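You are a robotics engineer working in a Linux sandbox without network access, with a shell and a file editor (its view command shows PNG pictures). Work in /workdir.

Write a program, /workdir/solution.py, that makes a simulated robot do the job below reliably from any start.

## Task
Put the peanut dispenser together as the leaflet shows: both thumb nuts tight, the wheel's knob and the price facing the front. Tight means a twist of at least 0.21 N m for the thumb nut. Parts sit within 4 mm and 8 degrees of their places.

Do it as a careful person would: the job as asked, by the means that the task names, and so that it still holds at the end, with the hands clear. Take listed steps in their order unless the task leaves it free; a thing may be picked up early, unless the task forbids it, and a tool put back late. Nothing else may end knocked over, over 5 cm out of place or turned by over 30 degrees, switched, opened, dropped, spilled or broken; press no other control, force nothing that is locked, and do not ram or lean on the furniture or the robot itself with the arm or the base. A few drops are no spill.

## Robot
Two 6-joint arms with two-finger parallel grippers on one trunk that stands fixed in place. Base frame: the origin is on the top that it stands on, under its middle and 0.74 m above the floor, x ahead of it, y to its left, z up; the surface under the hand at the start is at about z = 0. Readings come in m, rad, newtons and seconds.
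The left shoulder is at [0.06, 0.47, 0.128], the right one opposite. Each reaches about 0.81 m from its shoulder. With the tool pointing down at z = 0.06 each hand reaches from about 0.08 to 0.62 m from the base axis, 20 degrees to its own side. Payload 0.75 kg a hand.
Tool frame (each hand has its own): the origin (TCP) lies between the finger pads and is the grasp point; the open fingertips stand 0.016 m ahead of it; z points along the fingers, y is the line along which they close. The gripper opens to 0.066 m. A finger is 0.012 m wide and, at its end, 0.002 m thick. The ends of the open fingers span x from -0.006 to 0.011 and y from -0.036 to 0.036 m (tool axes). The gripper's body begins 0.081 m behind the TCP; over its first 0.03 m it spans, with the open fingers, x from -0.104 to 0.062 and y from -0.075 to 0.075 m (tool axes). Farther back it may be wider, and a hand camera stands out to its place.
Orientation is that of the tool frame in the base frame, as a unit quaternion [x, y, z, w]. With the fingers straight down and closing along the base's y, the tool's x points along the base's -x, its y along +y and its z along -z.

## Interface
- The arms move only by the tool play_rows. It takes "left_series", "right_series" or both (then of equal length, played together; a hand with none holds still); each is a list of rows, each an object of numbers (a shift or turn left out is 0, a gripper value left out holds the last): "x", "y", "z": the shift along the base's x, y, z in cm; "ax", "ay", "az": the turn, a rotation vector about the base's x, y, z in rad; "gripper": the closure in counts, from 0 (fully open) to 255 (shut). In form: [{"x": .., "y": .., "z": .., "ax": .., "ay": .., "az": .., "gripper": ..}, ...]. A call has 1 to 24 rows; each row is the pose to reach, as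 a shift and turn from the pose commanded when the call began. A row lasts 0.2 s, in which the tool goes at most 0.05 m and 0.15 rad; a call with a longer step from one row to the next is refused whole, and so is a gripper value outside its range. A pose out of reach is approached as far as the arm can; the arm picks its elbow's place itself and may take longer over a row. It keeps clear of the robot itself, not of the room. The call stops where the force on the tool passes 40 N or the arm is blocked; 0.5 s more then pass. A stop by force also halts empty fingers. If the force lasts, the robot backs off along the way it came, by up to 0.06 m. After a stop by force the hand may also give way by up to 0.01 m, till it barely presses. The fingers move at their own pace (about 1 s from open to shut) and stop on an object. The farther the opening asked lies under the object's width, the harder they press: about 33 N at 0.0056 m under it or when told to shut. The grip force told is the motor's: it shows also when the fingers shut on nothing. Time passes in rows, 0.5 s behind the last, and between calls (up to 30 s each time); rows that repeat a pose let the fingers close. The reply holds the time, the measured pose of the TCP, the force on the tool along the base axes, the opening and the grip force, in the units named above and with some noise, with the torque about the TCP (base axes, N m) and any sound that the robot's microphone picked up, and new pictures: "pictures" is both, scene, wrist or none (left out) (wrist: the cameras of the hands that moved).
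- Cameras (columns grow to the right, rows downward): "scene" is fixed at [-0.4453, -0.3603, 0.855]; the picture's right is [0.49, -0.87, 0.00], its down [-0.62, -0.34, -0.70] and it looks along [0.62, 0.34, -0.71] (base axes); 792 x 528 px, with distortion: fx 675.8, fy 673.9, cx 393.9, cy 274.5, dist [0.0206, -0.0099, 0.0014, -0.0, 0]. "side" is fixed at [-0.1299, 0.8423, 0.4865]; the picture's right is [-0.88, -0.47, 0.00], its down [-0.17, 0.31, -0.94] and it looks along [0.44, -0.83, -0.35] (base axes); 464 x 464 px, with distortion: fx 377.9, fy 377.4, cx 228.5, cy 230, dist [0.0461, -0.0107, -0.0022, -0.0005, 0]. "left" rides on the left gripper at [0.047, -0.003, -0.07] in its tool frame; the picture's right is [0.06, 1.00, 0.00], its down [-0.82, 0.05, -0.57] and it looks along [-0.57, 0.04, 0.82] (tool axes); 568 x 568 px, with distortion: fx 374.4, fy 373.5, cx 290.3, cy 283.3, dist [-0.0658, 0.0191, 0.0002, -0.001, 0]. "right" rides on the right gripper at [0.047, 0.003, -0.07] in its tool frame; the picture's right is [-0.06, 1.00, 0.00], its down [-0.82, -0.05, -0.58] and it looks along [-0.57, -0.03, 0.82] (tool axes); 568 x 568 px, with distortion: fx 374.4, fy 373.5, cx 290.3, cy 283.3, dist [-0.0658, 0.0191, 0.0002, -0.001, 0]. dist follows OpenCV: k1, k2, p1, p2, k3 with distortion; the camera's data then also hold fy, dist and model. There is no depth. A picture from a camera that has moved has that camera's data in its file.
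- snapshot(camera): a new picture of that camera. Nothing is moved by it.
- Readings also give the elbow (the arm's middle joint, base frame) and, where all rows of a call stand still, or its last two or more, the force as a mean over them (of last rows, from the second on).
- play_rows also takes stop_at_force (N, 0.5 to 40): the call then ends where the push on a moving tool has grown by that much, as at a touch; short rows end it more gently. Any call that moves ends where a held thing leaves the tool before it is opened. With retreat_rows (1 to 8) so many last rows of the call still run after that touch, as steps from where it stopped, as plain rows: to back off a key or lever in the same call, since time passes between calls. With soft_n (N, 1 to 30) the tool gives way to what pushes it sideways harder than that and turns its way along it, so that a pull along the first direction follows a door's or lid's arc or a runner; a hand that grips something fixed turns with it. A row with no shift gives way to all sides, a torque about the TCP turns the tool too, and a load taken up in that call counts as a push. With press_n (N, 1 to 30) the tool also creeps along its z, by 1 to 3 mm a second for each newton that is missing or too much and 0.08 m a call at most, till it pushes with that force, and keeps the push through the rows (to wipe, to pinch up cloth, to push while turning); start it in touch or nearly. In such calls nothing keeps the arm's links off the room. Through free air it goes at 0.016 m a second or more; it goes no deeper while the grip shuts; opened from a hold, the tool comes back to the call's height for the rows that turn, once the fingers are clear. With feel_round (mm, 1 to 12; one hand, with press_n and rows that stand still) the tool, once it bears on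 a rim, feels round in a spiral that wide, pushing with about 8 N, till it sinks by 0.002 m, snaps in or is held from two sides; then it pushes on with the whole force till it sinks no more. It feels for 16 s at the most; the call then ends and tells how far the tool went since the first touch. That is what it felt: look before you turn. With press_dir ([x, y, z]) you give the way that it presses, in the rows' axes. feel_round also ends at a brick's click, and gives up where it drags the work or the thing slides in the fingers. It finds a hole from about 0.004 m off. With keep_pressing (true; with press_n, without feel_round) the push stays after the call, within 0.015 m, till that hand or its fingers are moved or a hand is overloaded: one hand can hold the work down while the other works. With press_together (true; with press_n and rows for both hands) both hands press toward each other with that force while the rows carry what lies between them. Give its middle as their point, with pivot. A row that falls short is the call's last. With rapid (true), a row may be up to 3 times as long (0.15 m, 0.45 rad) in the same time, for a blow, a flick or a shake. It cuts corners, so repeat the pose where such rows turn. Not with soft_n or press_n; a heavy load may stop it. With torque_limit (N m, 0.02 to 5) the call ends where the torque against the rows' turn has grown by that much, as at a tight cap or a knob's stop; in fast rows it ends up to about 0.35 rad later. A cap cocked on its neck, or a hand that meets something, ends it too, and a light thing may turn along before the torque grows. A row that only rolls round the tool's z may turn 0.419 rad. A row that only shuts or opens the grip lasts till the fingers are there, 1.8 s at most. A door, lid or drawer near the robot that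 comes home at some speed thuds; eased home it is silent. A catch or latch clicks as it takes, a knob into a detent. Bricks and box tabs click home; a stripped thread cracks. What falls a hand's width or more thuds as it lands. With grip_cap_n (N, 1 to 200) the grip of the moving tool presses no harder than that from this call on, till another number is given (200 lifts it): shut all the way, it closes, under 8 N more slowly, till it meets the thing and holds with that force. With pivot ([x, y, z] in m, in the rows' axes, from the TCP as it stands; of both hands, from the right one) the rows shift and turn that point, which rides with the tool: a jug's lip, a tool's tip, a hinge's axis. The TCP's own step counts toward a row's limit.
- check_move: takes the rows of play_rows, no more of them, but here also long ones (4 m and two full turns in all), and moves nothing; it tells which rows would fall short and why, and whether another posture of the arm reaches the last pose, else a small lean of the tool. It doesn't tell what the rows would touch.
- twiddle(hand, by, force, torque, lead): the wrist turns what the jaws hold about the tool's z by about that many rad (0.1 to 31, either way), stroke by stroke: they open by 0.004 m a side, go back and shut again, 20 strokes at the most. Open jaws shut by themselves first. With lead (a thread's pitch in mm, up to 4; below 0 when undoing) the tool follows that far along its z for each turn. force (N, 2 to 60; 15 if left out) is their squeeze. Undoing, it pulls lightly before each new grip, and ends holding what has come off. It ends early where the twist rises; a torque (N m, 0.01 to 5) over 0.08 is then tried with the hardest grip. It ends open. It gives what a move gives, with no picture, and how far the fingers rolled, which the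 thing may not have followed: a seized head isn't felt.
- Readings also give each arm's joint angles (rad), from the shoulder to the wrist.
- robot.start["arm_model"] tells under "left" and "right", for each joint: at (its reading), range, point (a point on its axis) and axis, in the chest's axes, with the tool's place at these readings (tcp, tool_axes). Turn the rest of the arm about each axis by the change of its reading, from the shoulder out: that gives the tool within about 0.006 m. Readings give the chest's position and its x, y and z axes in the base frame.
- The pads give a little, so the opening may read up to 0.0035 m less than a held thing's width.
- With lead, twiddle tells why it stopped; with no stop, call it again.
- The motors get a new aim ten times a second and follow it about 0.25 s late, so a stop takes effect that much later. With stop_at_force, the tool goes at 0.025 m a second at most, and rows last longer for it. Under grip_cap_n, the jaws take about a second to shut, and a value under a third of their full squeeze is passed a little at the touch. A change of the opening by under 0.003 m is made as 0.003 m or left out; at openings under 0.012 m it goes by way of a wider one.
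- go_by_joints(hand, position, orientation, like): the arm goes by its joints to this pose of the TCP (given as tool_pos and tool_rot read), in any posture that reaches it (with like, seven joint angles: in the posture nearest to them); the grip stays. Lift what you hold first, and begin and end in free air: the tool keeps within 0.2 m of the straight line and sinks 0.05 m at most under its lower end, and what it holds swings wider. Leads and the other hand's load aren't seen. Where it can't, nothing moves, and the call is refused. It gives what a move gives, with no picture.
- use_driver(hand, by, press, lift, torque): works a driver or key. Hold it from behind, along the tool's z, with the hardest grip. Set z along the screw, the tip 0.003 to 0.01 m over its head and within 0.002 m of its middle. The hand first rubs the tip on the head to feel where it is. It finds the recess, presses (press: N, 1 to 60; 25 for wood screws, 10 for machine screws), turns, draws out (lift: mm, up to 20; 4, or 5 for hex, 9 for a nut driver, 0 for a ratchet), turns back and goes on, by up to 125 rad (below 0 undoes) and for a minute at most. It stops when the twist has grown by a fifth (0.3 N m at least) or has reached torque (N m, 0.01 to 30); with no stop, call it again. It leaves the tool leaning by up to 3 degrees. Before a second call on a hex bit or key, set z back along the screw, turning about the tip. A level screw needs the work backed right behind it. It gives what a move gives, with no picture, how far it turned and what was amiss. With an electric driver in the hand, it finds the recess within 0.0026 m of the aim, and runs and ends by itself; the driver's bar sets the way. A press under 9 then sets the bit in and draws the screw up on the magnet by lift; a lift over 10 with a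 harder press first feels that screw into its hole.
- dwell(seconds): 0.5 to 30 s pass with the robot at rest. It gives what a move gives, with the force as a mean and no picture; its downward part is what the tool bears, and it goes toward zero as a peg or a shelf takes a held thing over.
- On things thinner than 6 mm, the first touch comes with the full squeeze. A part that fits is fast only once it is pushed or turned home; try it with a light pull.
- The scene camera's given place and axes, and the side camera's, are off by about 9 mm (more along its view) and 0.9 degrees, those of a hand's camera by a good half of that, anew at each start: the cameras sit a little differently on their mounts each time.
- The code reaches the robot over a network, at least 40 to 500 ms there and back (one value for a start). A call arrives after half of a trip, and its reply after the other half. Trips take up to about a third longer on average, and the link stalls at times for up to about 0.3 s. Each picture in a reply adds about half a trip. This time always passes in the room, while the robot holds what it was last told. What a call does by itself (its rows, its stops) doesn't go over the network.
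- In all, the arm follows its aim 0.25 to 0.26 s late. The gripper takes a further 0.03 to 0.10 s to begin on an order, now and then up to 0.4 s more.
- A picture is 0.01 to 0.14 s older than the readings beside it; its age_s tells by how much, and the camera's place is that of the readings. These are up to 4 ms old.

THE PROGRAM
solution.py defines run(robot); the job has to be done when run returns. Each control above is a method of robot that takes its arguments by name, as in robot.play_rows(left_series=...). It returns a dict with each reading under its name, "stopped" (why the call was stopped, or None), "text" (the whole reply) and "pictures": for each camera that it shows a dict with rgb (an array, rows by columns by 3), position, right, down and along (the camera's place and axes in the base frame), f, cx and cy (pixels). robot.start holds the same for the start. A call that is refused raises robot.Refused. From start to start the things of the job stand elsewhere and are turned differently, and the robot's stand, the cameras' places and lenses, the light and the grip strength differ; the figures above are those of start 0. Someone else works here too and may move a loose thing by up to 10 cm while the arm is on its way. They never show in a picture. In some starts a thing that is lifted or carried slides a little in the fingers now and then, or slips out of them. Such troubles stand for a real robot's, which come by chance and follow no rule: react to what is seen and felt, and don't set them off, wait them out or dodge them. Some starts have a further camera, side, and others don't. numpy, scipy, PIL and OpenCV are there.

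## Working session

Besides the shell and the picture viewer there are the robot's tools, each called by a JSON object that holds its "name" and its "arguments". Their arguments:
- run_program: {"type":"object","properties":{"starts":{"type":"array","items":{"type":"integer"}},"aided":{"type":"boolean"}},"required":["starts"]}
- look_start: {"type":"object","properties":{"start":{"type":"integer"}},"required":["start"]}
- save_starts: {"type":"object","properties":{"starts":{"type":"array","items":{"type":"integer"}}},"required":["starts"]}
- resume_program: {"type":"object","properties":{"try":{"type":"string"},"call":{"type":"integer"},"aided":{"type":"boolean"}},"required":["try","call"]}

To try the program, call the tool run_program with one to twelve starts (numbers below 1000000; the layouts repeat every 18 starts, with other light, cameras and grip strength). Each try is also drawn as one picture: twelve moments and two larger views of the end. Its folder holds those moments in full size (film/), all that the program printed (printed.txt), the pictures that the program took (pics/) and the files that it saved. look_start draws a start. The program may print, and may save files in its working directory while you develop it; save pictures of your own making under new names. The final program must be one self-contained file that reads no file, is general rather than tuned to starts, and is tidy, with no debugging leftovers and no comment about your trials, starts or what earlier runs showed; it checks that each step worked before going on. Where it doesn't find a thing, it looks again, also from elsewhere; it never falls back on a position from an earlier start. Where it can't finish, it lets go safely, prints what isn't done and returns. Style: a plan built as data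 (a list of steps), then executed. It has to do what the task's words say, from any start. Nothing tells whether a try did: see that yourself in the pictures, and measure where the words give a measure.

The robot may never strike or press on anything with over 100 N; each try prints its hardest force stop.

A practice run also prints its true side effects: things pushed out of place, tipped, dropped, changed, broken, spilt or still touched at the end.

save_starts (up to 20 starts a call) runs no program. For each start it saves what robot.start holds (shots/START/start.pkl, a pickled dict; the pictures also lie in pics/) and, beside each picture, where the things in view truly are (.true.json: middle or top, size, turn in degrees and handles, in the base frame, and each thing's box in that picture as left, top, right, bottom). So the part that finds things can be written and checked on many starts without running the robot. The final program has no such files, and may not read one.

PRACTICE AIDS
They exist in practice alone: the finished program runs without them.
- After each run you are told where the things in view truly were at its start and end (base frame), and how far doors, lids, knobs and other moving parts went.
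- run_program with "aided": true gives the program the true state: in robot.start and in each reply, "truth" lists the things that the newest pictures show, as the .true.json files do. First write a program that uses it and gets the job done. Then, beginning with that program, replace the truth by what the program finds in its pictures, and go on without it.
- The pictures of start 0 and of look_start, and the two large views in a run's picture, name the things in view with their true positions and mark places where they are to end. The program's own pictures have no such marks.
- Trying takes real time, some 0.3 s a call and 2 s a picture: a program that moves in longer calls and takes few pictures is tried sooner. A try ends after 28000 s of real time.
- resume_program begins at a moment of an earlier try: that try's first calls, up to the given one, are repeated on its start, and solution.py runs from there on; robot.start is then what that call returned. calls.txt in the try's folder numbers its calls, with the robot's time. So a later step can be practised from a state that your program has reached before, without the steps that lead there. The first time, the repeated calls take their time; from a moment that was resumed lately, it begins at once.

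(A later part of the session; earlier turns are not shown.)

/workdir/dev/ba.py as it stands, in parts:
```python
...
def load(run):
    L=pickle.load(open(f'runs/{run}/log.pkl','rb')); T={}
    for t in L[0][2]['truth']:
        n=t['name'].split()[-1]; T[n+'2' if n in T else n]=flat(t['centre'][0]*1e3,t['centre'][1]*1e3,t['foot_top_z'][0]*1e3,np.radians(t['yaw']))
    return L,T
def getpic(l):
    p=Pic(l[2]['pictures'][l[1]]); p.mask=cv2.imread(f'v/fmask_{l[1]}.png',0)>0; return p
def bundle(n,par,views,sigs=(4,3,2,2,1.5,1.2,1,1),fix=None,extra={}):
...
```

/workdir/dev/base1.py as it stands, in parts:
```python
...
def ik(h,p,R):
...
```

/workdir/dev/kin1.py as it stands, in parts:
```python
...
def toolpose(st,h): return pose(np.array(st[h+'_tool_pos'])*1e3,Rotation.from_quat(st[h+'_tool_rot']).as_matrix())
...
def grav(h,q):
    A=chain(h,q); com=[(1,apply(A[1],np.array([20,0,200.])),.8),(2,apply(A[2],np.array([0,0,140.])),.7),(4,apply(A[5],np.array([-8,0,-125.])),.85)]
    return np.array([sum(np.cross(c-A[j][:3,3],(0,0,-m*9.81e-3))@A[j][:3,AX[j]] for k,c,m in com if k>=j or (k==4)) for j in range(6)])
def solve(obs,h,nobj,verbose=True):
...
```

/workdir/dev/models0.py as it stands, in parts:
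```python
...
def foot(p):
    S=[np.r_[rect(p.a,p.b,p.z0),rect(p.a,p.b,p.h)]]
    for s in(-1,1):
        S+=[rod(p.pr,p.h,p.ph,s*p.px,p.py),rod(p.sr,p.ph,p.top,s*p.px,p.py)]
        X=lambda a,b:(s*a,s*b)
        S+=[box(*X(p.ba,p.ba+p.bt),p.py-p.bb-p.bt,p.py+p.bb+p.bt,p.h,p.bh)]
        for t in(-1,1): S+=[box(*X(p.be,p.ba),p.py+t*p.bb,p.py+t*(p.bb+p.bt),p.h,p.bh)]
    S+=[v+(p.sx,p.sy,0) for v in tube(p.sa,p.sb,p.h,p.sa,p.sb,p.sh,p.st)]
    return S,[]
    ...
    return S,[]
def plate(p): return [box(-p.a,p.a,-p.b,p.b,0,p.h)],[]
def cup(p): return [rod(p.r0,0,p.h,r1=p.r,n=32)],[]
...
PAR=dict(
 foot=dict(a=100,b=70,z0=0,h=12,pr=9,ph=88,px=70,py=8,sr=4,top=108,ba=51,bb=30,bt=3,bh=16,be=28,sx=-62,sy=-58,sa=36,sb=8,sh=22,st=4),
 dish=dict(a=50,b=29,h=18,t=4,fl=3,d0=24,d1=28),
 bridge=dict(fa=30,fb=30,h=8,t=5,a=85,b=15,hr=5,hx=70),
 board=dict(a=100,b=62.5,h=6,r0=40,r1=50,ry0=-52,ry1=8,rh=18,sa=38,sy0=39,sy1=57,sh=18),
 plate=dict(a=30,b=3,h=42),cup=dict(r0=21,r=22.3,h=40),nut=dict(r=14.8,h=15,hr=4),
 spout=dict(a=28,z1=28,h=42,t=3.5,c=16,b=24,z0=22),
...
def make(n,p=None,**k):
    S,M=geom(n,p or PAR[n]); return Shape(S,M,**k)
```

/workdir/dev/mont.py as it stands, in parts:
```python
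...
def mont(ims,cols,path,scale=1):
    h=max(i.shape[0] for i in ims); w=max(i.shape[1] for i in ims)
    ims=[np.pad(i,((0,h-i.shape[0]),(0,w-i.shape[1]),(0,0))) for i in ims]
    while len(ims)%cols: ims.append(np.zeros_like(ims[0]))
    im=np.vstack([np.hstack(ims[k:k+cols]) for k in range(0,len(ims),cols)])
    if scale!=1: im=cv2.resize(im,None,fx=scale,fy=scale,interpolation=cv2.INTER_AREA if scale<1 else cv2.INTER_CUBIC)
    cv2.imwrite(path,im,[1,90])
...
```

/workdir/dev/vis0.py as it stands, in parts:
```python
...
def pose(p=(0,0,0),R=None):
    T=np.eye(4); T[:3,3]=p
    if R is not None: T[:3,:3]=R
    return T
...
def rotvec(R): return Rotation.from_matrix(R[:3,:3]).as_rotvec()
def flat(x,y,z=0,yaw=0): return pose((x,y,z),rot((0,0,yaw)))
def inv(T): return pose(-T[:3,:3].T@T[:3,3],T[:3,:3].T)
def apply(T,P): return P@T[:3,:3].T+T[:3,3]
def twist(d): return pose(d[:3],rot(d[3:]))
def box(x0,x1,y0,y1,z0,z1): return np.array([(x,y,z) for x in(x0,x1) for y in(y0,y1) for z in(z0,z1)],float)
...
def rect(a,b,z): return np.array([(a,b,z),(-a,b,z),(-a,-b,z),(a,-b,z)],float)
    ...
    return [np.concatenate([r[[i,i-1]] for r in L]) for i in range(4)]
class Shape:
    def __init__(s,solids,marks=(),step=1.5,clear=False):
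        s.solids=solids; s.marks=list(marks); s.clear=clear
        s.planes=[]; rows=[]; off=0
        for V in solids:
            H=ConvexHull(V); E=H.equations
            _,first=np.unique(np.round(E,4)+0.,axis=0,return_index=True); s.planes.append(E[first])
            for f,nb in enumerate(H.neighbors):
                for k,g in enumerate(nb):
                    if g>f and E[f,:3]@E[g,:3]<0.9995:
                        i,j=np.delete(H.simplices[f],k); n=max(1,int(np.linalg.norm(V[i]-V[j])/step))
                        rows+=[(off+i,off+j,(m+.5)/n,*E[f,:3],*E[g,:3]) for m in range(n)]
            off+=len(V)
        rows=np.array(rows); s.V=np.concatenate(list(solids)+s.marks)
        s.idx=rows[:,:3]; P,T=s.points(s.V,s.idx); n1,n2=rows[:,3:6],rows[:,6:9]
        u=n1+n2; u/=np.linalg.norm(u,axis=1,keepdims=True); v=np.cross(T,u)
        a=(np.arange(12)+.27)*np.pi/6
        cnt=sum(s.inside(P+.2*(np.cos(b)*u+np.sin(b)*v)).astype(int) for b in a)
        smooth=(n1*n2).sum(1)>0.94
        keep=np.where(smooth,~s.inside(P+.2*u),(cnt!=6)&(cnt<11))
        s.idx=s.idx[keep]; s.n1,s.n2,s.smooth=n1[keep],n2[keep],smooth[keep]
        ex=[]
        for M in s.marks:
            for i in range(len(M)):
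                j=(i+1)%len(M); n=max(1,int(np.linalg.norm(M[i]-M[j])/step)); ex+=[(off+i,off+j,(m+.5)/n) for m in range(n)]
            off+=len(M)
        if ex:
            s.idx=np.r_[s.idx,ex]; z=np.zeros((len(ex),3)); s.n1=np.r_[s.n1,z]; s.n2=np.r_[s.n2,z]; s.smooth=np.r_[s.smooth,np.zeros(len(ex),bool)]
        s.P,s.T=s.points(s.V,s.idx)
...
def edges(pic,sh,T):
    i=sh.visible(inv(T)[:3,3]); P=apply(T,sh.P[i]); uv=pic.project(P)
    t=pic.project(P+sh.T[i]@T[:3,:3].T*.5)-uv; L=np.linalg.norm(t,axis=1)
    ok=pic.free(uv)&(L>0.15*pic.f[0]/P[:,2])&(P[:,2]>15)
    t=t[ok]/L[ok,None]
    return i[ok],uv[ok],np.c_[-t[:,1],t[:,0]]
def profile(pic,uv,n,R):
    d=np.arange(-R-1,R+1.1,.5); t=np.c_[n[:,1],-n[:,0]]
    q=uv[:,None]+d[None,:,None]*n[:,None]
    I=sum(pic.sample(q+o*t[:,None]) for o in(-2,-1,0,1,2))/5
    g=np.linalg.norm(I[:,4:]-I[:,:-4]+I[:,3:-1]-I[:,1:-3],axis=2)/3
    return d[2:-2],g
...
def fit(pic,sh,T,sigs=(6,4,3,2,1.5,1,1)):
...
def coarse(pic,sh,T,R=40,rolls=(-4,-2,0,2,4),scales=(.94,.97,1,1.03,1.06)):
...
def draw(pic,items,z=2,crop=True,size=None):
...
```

View /workdir/v/a.jpg

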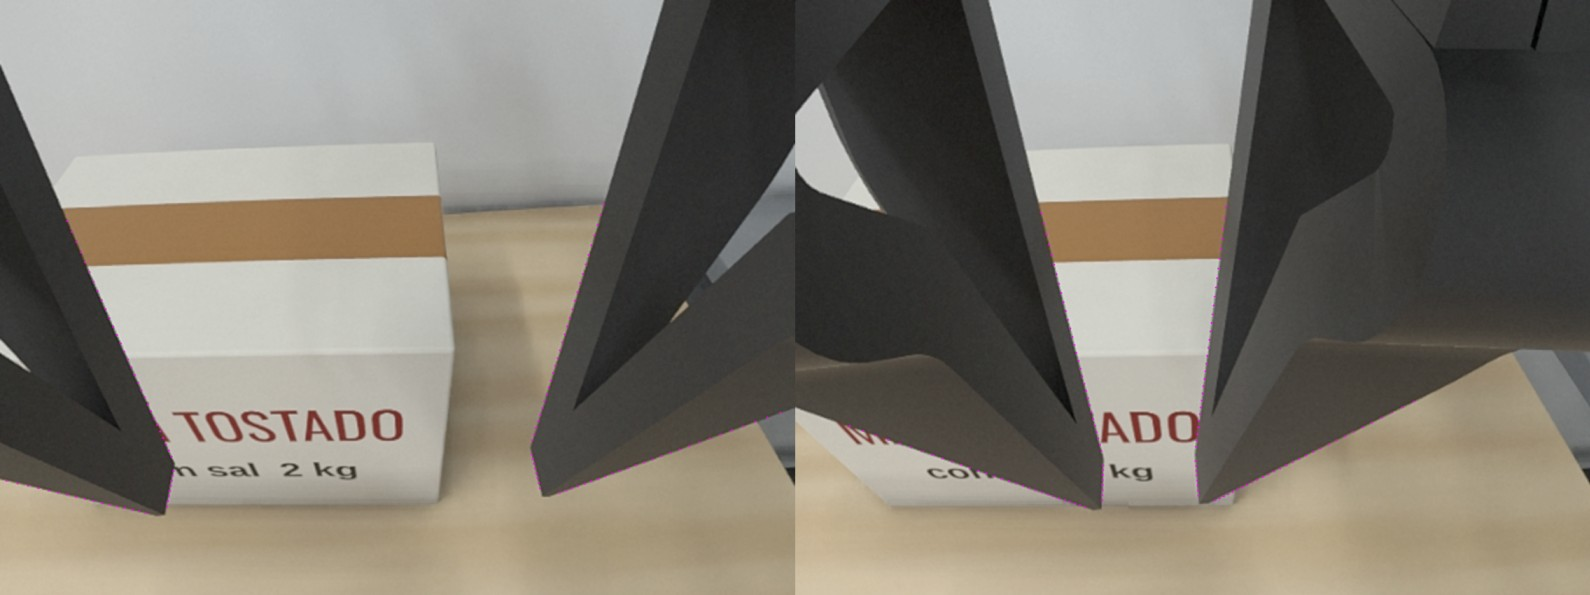

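```bash
cd /workdir; python3 - <<'EOF'
import sys; sys.path.insert(0,'dev')
from kin1 import *
L,TR=load('005_start2')
def g(i,b,z):
    l=L[i];im=cv2.rotate(np.ascontiguousarray(l[2]['pictures'][l[1]]['rgb'][...,::-1]),cv2.ROTATE_180)
    im=(255*(im/255.)**.55).astype(np.uint8)
    return cv2.resize(im[b[1]:b[3],b[0]:b[2]],None,fx=z,fy=z,interpolation=cv2.INTER_CUBIC)
mont([g(i,(0,30,568,480),1.4) for i in (26,28,31,32)],2,'v/a.jpg')
EOF
```

```text
(no output)
```

View /workdir/v/a.jpg

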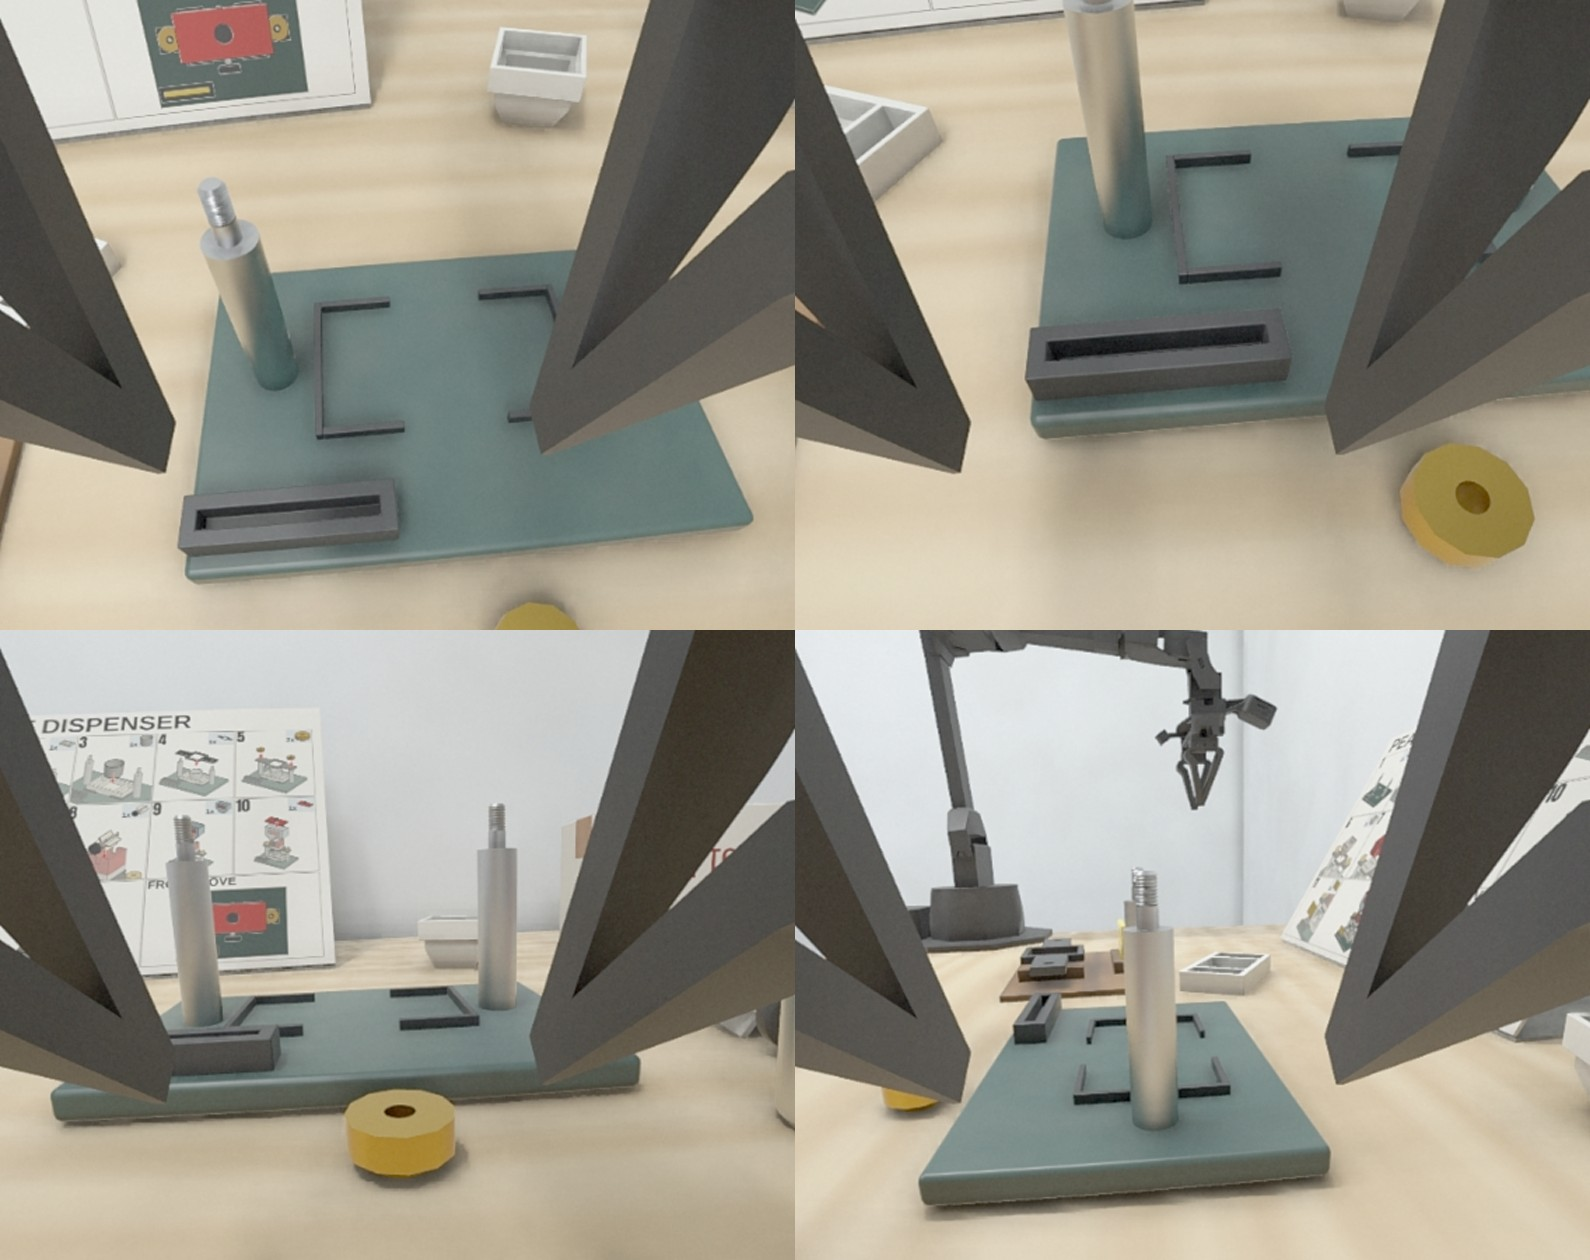

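```bash
cd /workdir; python3 - <<'EOF'
import re
s=open('dev/vis0.py').read()
s=s.replace("smooth=(n1*n2).sum(1)>0.94","smooth=(n1*n2).sum(1)>0.83")
s=s.replace("class Shape:",'''def rounded(V,r):
    c=V.mean(0); a=np.arange(4)*np.pi/6
    oct_=np.array([(np.cos(u)*np.cos(v),np.sin(u)*np.cos(v),np.sin(v)) for v in a[:3] for u in a]+[(0,0,1)])
    return np.concatenate([v+np.sign(v-c)*r*(oct_-1) for v in V])
class Shape:''')
open('dev/vis0.py','w').write(s)
s=open('dev/models0.py').read()
s=s.replace("S=[np.r_[rect(p.a,p.b,p.z0),rect(p.a,p.b,p.h)]]","S=[rounded(box(-p.a,p.a,-p.b,p.b,p.z0,p.h),p.r)]")
s=s.replace("foot=dict(a=100,b=70,z0=0,h=12,pr=9,ph=88,px=70,py=8,sr=4,top=108,ba=51,bb=30,bt=3,bh=16,be=28,sx=-62,sy=-58,sa=36,sb=8,sh=22,st=4)","foot=dict(a=100,b=70,z0=0,h=12,r=2,pr=9,ph=88,px=70,py=10,sr=3.9,top=108,ba=51.5,bb=30.5,bt=3,bh=16,be=22,sx=-62,sy=-55,sa=37,sb=9.5,sh=22,st=5.8)")
s=s.replace("def plate(p): return [box(-p.a,p.a,-p.b,p.b,0,p.h)],[]","def plate(p): return [rounded(box(-p.a,p.a,-p.b,p.b,0,p.h),p.r)],[]").replace("plate=dict(a=30,b=3,h=42)","plate=dict(a=30,b=3,h=42,r=1.5)")
open('dev/models0.py','w').write(s)
EOF
cat > dev/ba2.py <<'EOF'
import sys; sys.path.insert(0,'dev')
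from kin1 import *
sh=make('foot'); views=[]; meta=[]
for run in('004_start2','005_start2'):
    L,TR=load(run)
    for l in L[1:]:
        if l[0] in('foot','step'):
            pic=getpic(l); T=inv(pic.T)@TR['foot']; T=coarse(pic,sh,T,R=50); T,s=fit(pic,sh,T,(4,3,2,1.5,1)); views.append((pic,T)); meta.append(l)
use=[k for k,l in enumerate(meta) if l[0]=='foot']
par,v=bundle('foot',PAR['foot'],[views[k] for k in use],sigs=(1.5,1.2,1,1,1,1),fix='px h z0')
par,v=bundle('foot',PAR['foot'],[views[k] for k in use],sigs=(1.5,1.2,1,1,1,1),fix='a b h z0')
sh=make('foot',par); views=[(p,fit(p,sh,T,(1.5,1,1))[0]) for p,T in views]
pickle.dump((par,[T for p,T in views],meta),open('v/foot2.pkl','wb'))
sh=make('foot',par,step=3)
mont([draw(p,[(sh,T)],z=2.2)[:700,:850] for p,T in [views[k] for k in (use[7],use[9],use[12],use[13])]],2,'v/a.jpg')
EOF
time python3 dev/ba2.py
```

```text
foot {'a': 100.04, 'b': 69.94, 'z0': 0.0, 'h': 12.0, 'r': 3.16, 'pr': 8.92, 'ph': 86.79, 'px': 70.0, 'py': 9.97, 'sr': 3.85, 'top': 106.27, 'ba': 51.16, 'bb': 30.11, 'bt': 2.79, 'bh': 16.64, 'be': 20.24, 'sx': -62.38, 'sy': -54.56, 'sa': 36.18, 'sb': 8.85, 'sh': 22.68, 'st': 5.15} [0.71 0.51 0.79 0.83 0.8  0.7  0.81 0.72 0.65 0.5  0.72 0.5  0.61 0.79 0.61 0.51]
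foot {'a': 100.0, 'b': 70.0, 'z0': 0.0, 'h': 12.0, 'r': 3.27, 'pr': 8.91, 'ph': 86.77, 'px': 69.97, 'py': 9.96, 'sr': 3.84, 'top': 106.25, 'ba': 51.15, 'bb': 30.1, 'bt': 2.8, 'bh': 16.61, 'be': 20.25, 'sx': -62.37, 'sy': -54.58, 'sa': 36.17, 'sb': 8.86, 'sh': 22.65, 'st': 5.15} [0.71 0.51 0.8  0.83 0.8  0.7  0.81 0.72 0.65 0.5  0.71 0.5  0.61 0.78 0.61 0.52]
real	0m18.088s
user	0m33.816s
sys	0m0.646s
```

```bash
cd /workdir; sed -i "s/foot=dict(a=100.*/foot=dict(a=100,b=70,z0=0,h=14,r=3,pr=9,ph=88.5,px=70,py=10,sr=3.9,top=108,ba=51,bb=30,bt=3,bh=18,be=20,sx=-62.5,sy=-55,sa=36,sb=9,sh=24,st=5),/" dev/models0.py; sed -i "s/fix='px h z0'/fix='px top'/; s/fix='a b h z0'/fix='a b px h r'/" dev/ba2.py; python3 dev/ba2.py
```

```text
foot {'a': 99.62, 'b': 69.59, 'z0': 0.51, 'h': 14.76, 'r': 3.0, 'pr': 8.93, 'ph': 88.63, 'px': 70.0, 'py': 10.21, 'sr': 3.84, 'top': 108.0, 'ba': 50.95, 'bb': 29.91, 'bt': 2.88, 'bh': 19.22, 'be': 20.18, 'sx': -62.32, 'sy': -54.1, 'sa': 35.94, 'sb': 8.72, 'sh': 25.75, 'st': 5.07} [0.72 0.49 0.81 0.85 0.81 0.77 0.83 0.66 0.78 0.49 0.75 0.51 0.75 0.77 0.81 0.5 ]
foot {'a': 100.0, 'b': 70.0, 'z0': 0.41, 'h': 14.0, 'r': 3.0, 'pr': 8.91, 'ph': 88.42, 'px': 70.0, 'py': 10.17, 'sr': 3.86, 'top': 107.58, 'ba': 51.16, 'bb': 30.08, 'bt': 2.79, 'bh': 18.61, 'be': 20.2, 'sx': -62.48, 'sy': -54.35, 'sa': 36.02, 'sb': 8.73, 'sh': 25.04, 'st': 5.08} [0.73 0.52 0.81 0.83 0.81 0.76 0.82 0.67 0.78 0.5  0.73 0.53 0.73 0.75 0.8  0.5 ]
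```

View /workdir/v/a.jpg

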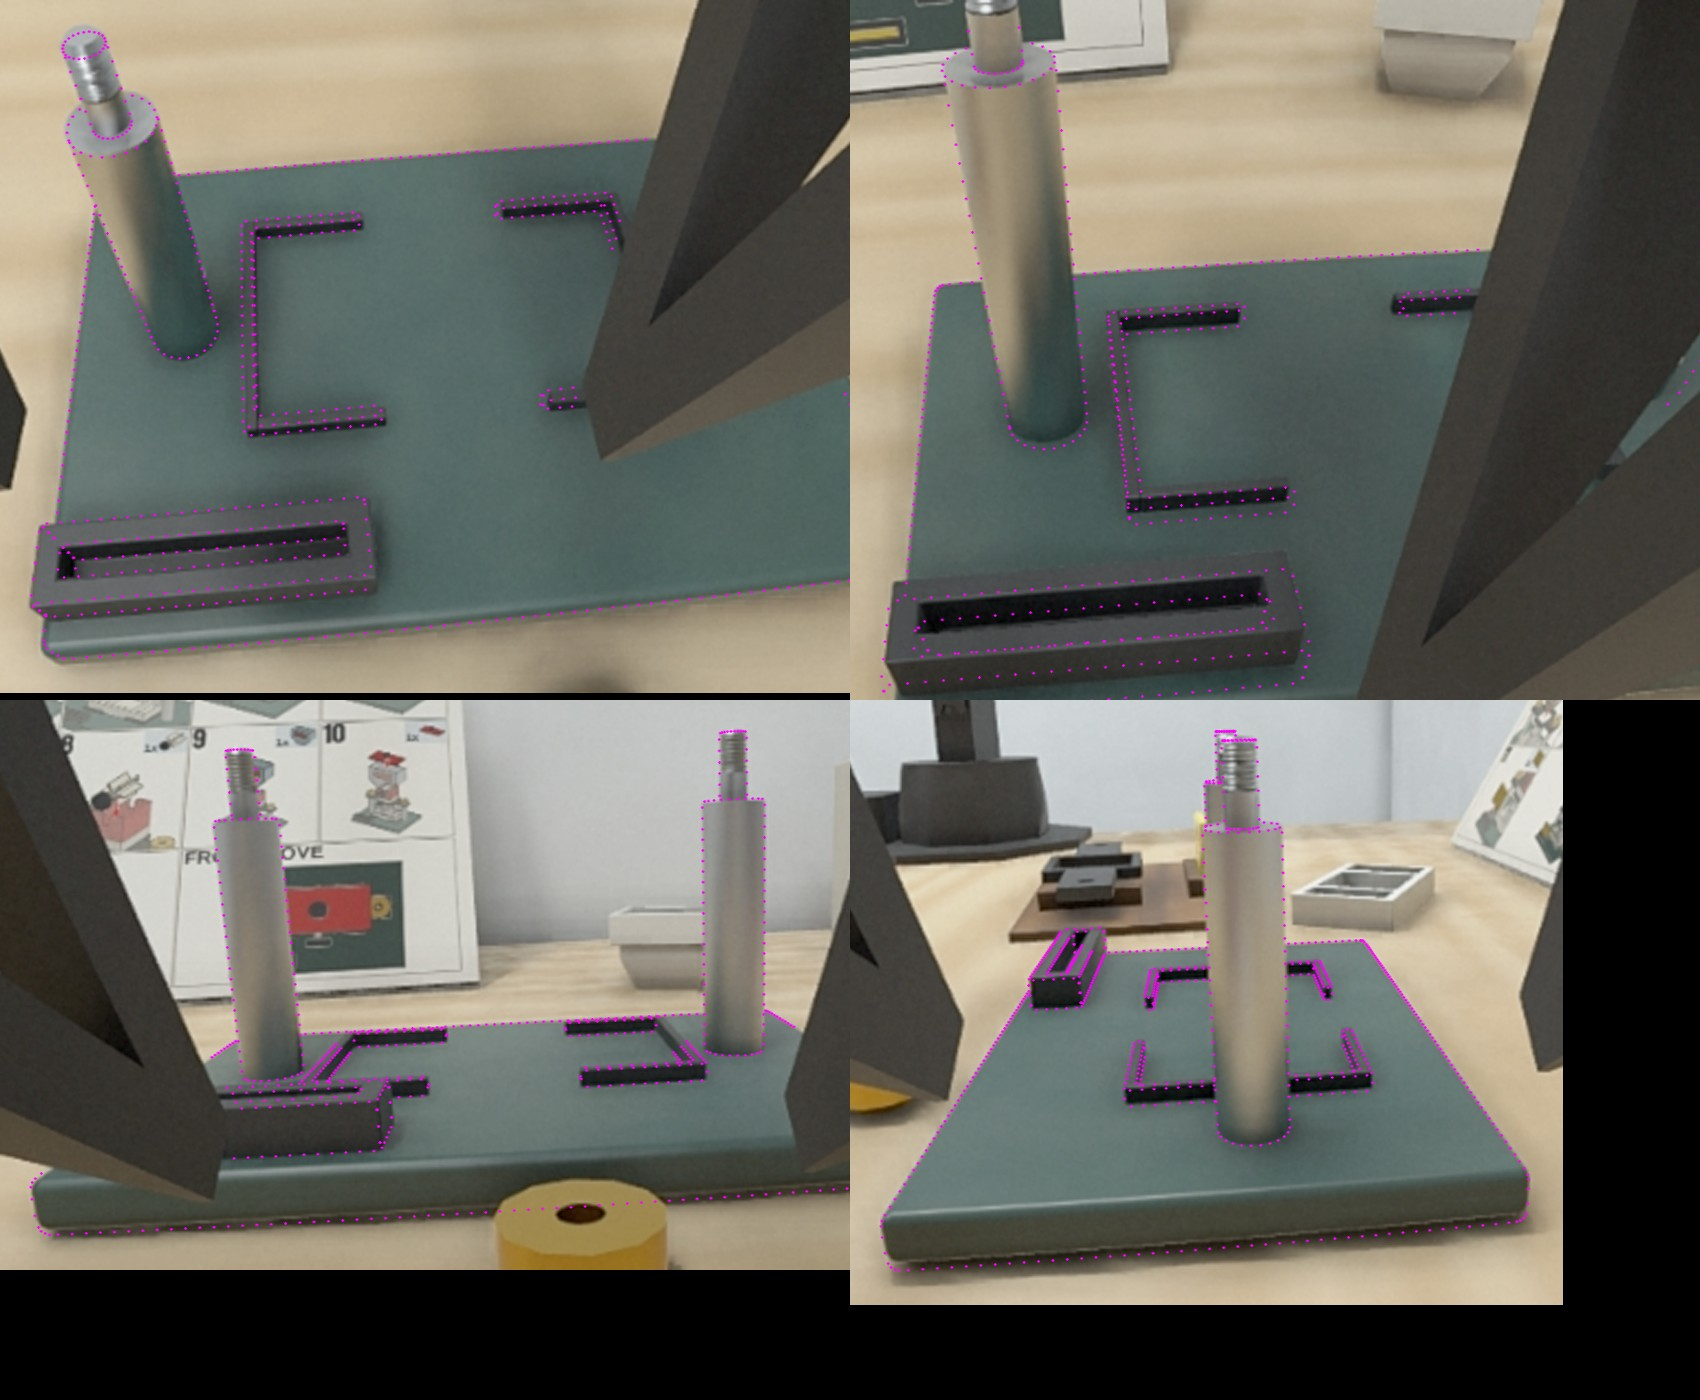

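```bash
cd /workdir; sed -i "s/foot=dict(a=100.*/foot=dict(a=100,b=70,z0=2,h=14,r=2.5,pr=9,ph=88.5,px=70,py=10,sr=3.9,top=108,ba=51,bb=30,bt=3,bh=18.5,be=20,sx=-62.5,sy=-54.5,sa=36,sb=9,sh=25,st=5),/" dev/models0.py
cat >> dev/vis0.py <<'EOF'
RNG=np.random.default_rng(0)
def peaks(pic,uv,n,R,M=6):
    d,g=profile(pic,uv,n,R); a,b,c=g[:,:-2],g[:,1:-1],g[:,2:]
    w=((b>=a)&(b>c))*b*b/(b*b+25); off=d[1:-1]+.25*(a-c)/np.minimum(a-2*b+c,-1e-6)
    k=np.argsort(-w,1)[:,:M]; return np.take_along_axis(off,k,1),np.take_along_axis(w,k,1)
def jac(pic,T,P0,n):
    P=apply(T,P0); a=np.c_[n,-(n*P[:,:2]).sum(1)/P[:,2]]*pic.f[0]/P[:,2:]@T[:3,:3]
    return np.c_[a,np.cross(P0,a)]
def adj(T):
    R,p=T[:3,:3],T[:3,3]; A=np.zeros((6,6)); A[:3,:3]=A[3:,3:]=R; A[:3,3:]=np.cross(p,R.T).T; return A
def untwist(T): return np.r_[T[:3,3],rotvec(T)]
def msfit(pic,sh,T0,cov,K=48):
    T=T0; info=np.linalg.inv(cov); C=cov
    for rnd in range(3):
        i,uv,n=edges(pic,sh,T); st=max(1,len(i)//(250 if rnd<2 else 900)); i,uv,n=i[::st],uv[::st],n[::st]
        if len(i)<10: return T,0
        J=jac(pic,T,sh.P[i],n); spread=np.sqrt(((J@C)*J).sum(1).mean()); e=untwist(inv(T0)@T); k=30/len(i)
        if rnd<2:
            off,w=peaks(pic,uv,n,int(np.clip(2.5*spread,4,45))); D=RNG.multivariate_normal(np.zeros(6),C,K); D[0]=0
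            sigs=np.geomspace(max(1.5,spread*.4),.8,10)
        else: off,w=peaks(pic,uv,n,3,3); D=np.zeros((1,6)); sigs=[.8]*6
        JJ=(J[:,:,None]*J[:,None]).reshape(-1,36)
        for sig in sigs:
            r=off[None]-(D@J.T)[...,None]; p=w*np.exp(-.5*(r/sig)**2); tot=p.sum(2); score=p.max(2).mean(1)
            W=tot/(tot+.15)*k/sig**2*4; m=(p*r).sum(2)/(tot+1e-9)
            D=D+np.linalg.solve((W@JJ).reshape(-1,6,6)+info,((W*m)@J-(D+e)@info)[...,None])[...,0]
        b=(score-.004*(((D+e)@info)*(D+e)).sum(1)).argmax(); T=T@twist(D[b]); C=cov*.1
    return T,score[b]
def camcov(T,mm,deg,flat_=(0,0)):
    A=adj(inv(T)); return A@np.diag(np.r_[[mm]*3,[np.radians(deg)]*3]**2)@A.T+np.diag([flat_[0]]*2+[0,0,0,np.radians(flat_[1])])**2
EOF
cat > dev/ba2.py <<'EOF'
import sys,time; sys.path.insert(0,'dev')
from kin1 import *
sh=make('foot'); views=[]; meta=[]
for run in('004_start2','005_start2'):
    L,TR=load(run)
    for l in L[1:]:
        if l[0] in('foot','step'):
            pic=getpic(l); T=inv(pic.T)@TR['foot']; T=coarse(pic,sh,T,R=50); t=time.time(); T,s=msfit(pic,sh,T,camcov(T,6,2)); views.append((pic,T)); meta.append(l); print('%.2f/%.2fs'%(s,time.time()-t),end=' ')
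use=[k for k,l in enumerate(meta) if l[0]=='foot']; print()
par,v=bundle('foot',PAR['foot'],[views[k] for k in use],sigs=(1.2,1,1,1,1),fix='px h')
par,v=bundle('foot',PAR['foot'],[views[k] for k in use],sigs=(1.2,1,1,1,1),fix='a b px h')
sh=make('foot',par); views=[(p,msfit(p,sh,T,camcov(T,2,.5))[0]) for p,T in views]
pickle.dump((par,[T for p,T in views],meta),open('v/foot2.pkl','wb'))
EOF
export OMP_NUM_THREADS=1; python3 dev/ba2.py
cat > dev/kin2.py <<'EOF'
import sys; sys.path.insert(0,'dev')
from kin1 import *
import base1
par,Ts,meta=pickle.load(open('v/foot2.pkl','rb')); W=flat(280,-80,0,-np.pi/2); h='right'
Ms=[inv(toolpose(l[3],h))@getpic(l).T for l in meta]; M=pose(np.mean([m[:3,3] for m in Ms],0),Rotation.from_matrix([m[:3,:3] for m in Ms]).mean().as_matrix())
obs=[]
for l,T in zip(meta,Ts):
    t=getpic(l).T@inv(M); q=base1.ik(h,t[:3,3]/1e3,t[:3,:3]); obs.append((q,grav(h,q),M,W,T,0))
R=solve(obs,h,1)
for l,o,r in zip(meta,obs,R): print(l[0],np.round(np.degrees(o[0])),o[1][3:],r)
EOF
python3 dev/kin2.py
```

```text
0.70/0.06s 0.74/0.06s 0.78/0.06s 0.81/0.06s 0.78/0.06s 0.71/0.06s 0.78/0.06s 0.79/0.06s 0.79/0.06s 0.80/0.06s 0.78/0.06s 0.78/0.06s 0.79/0.06s 0.80/0.06s 0.78/0.06s 0.79/0.06s 0.79/0.06s 0.79/0.06s 0.77/0.06s 0.71/0.06s 0.71/0.06s 0.68/0.06s 0.71/0.07s 0.73/0.06s 0.77/0.06s 0.78/0.06s 0.76/0.06s 0.73/0.06s 
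foot {'a': 99.67, 'b': 69.66, 'z0': 1.72, 'h': 14.0, 'r': 3.23, 'pr': 8.94, 'ph': 87.73, 'px': 70.0, 'py': 10.08, 'sr': 3.89, 'top': 106.44, 'ba': 50.85, 'bb': 29.85, 'bt': 2.87, 'bh': 18.47, 'be': 20.15, 'sx': -61.92, 'sy': -53.96, 'sa': 35.75, 'sb': 8.73, 'sh': 25.35, 'st': 5.2} [0.74 0.82 0.81 0.87 0.81 0.76 0.81 0.8  0.79 0.79 0.76 0.82 0.81 0.83 0.86 0.83]
foot {'a': 100.0, 'b': 70.0, 'z0': 1.64, 'h': 14.0, 'r': 3.79, 'pr': 8.95, 'ph': 87.86, 'px': 70.0, 'py': 10.02, 'sr': 3.89, 'top': 106.62, 'ba': 50.91, 'bb': 29.88, 'bt': 2.89, 'bh': 18.45, 'be': 20.17, 'sx': -61.98, 'sy': -54.1, 'sa': 35.8, 'sb': 8.74, 'sh': 25.36, 'st': 5.22} [0.74 0.82 0.8  0.85 0.81 0.77 0.8  0.8  0.79 0.79 0.74 0.82 0.81 0.83 0.84 0.82]
right off deg [ 0.18 -0.83  0.77  1.82 -2.36 -0.36] mount [-4.56  0.7   1.97] [-0.22 -0.91  0.3 ] sag deg/Nm [-0.    0.07  0.03  0.32 -0.02 -0.08] obj [-2.24  0.63  1.26]
rms [0.61 0.38 0.44 0.13 0.18 0.06] mad [0.2  0.37 0.24 0.16 0.11 0.05]
foot [ 67.  39.  42.  -0. 101. 146.] [ 0.04 -0.07 -0.  ] [ 0.1   0.85 -0.15 -0.21  0.44 -0.04]
foot [73. 15. 82. -1. 85. 83.] [ 0.08 -0.01 -0.  ] [ 0.5  -0.29  0.   -0.11  0.21 -0.04]
foot [ 61.  -0. 101.  -0.  80.   0.] [ 0.    0.06 -0.  ] [ 0.45  0.05 -0.41  0.18 -0.    0.1 ]
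foot [ 48.  13.  83.   1.  85. -83.] [-0.07 -0.    0.  ] [-0.46  0.47 -0.82  0.21  0.25 -0.07]
foot [  53.   39.   41.    0.  101. -147.] [-0.04 -0.08  0.  ] [ 0.32  1.04  0.17 -0.08  0.41  0.03]
foot [ 60. -22. 136.   1.  40.  -1.] [-0.    0.33  0.  ] [ 0.2  -0.31  0.45  0.13  0.04 -0.12]
step [ 55.   4.  98.   0.  77. -36.] [-0.04  0.05  0.  ] [ 0.13 -0.36  0.01  0.12  0.06  0.01]
step [ 54.   4.  98.   1.  78. -36.] [-0.04  0.05  0.  ] [ 0.04 -0.04  0.06  0.11  0.04  0.01]
step [ 54.   5.  98.   1.  78. -36.] [-0.04  0.05  0.  ] [ 0.19 -0.12 -0.02  0.06  0.03  0.04]
step [ 54.   5.  98.   1.  78. -37.] [-0.05  0.05  0.  ] [ 0.11  0.02 -0.06  0.08  0.08  0.01]
step [ 54.   5.  99.   1.  78. -37.] [-0.04  0.03  0.  ] [-0.12 -0.18  0.01  0.09  0.07  0.03]
step [ 54.   5.  97.   1.  78. -37.] [-0.05  0.05  0.  ] [ 0.01 -0.24  0.07  0.08  0.08  0.01]
step [ 54.   5.  98.   2.  78. -37.] [-0.06  0.05  0.  ] [ 0.06 -0.33 -0.09  0.08  0.06  0.  ]
step [ 54.   5.  98.  -0.  78. -36.] [-0.04  0.05  0.  ] [ 0.14 -0.    0.17  0.08  0.03  0.02]
step [ 54.   5.  98.   1.  79. -37.] [-0.05  0.03  0.  ] [ 0.19 -0.06 -0.    0.12  0.05 -0.  ]
step [ 54.   5.  98.   1.  77. -37.] [-0.05  0.06  0.  ] [ 0.05 -0.23  0.03  0.1   0.07  0.02]
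step [ 54.   5.  98.   1.  78. -35.] [-0.04  0.05  0.  ] [ 0.07 -0.25 -0.17  0.09  0.05 -0.  ]
step [ 54.   5.  98.   0.  78. -37.] [-0.04  0.05  0.  ] [ 0.1  -0.21 -0.05  0.09  0.02  0.02]
foot [59. 20. 80. 12. 89. 58.] [-0.07 -0.06 -0.  ] [ 0.13 -0.24  0.02 -0.15  0.15  0.1 ]
foot [69. 19. 83. -1. 78. 70.] [ 0.07  0.02 -0.  ] [ 0.01 -0.04  0.41 -0.14  0.25 -0.  ]
foot [67.  9. 98. -1. 74. 67.] [ 0.07  0.02 -0.  ] [-0.17  0.04  0.42 -0.02  0.22  0.03]
foot [74. 26. 83. -1. 72. 74.] [ 0.07  0.01 -0.  ] [-0.02  0.38  0.78 -0.15  0.41  0.03]
foot [ 69.  35.  61.   3. 104.   9.] [-0.02 -0.14 -0.  ] [ 0.84  0.5   0.36 -0.14  0.05  0.04]
foot [ 85.  12. 103. -28.  66.  97.] [ 0.3  -0.04 -0.  ] [0.13 0.56 0.37 0.17 0.51 0.03]
foot [100.  20. 108. -48.  71. 124.] [ 0.38 -0.28 -0.  ] [0.25 0.63 0.46 0.25 0.67 0.09]
foot [  22.   -9.  139.   55.   48. -106.] [-0.33 -0.13  0.  ] [-2.64  0.46 -1.38 -0.11  0.06  0.16]
foot [  35.   30.   72.   23.   90. -118.] [-0.29 -0.16  0.  ] [-1.26  0.53 -0.98 -0.1   0.29 -0.07]
foot [ 84.  28.  72. -19.  89. 115.] [ 0.26 -0.13 -0.  ] [ 0.35  0.14  0.11 -0.09  0.5  -0.06]
```

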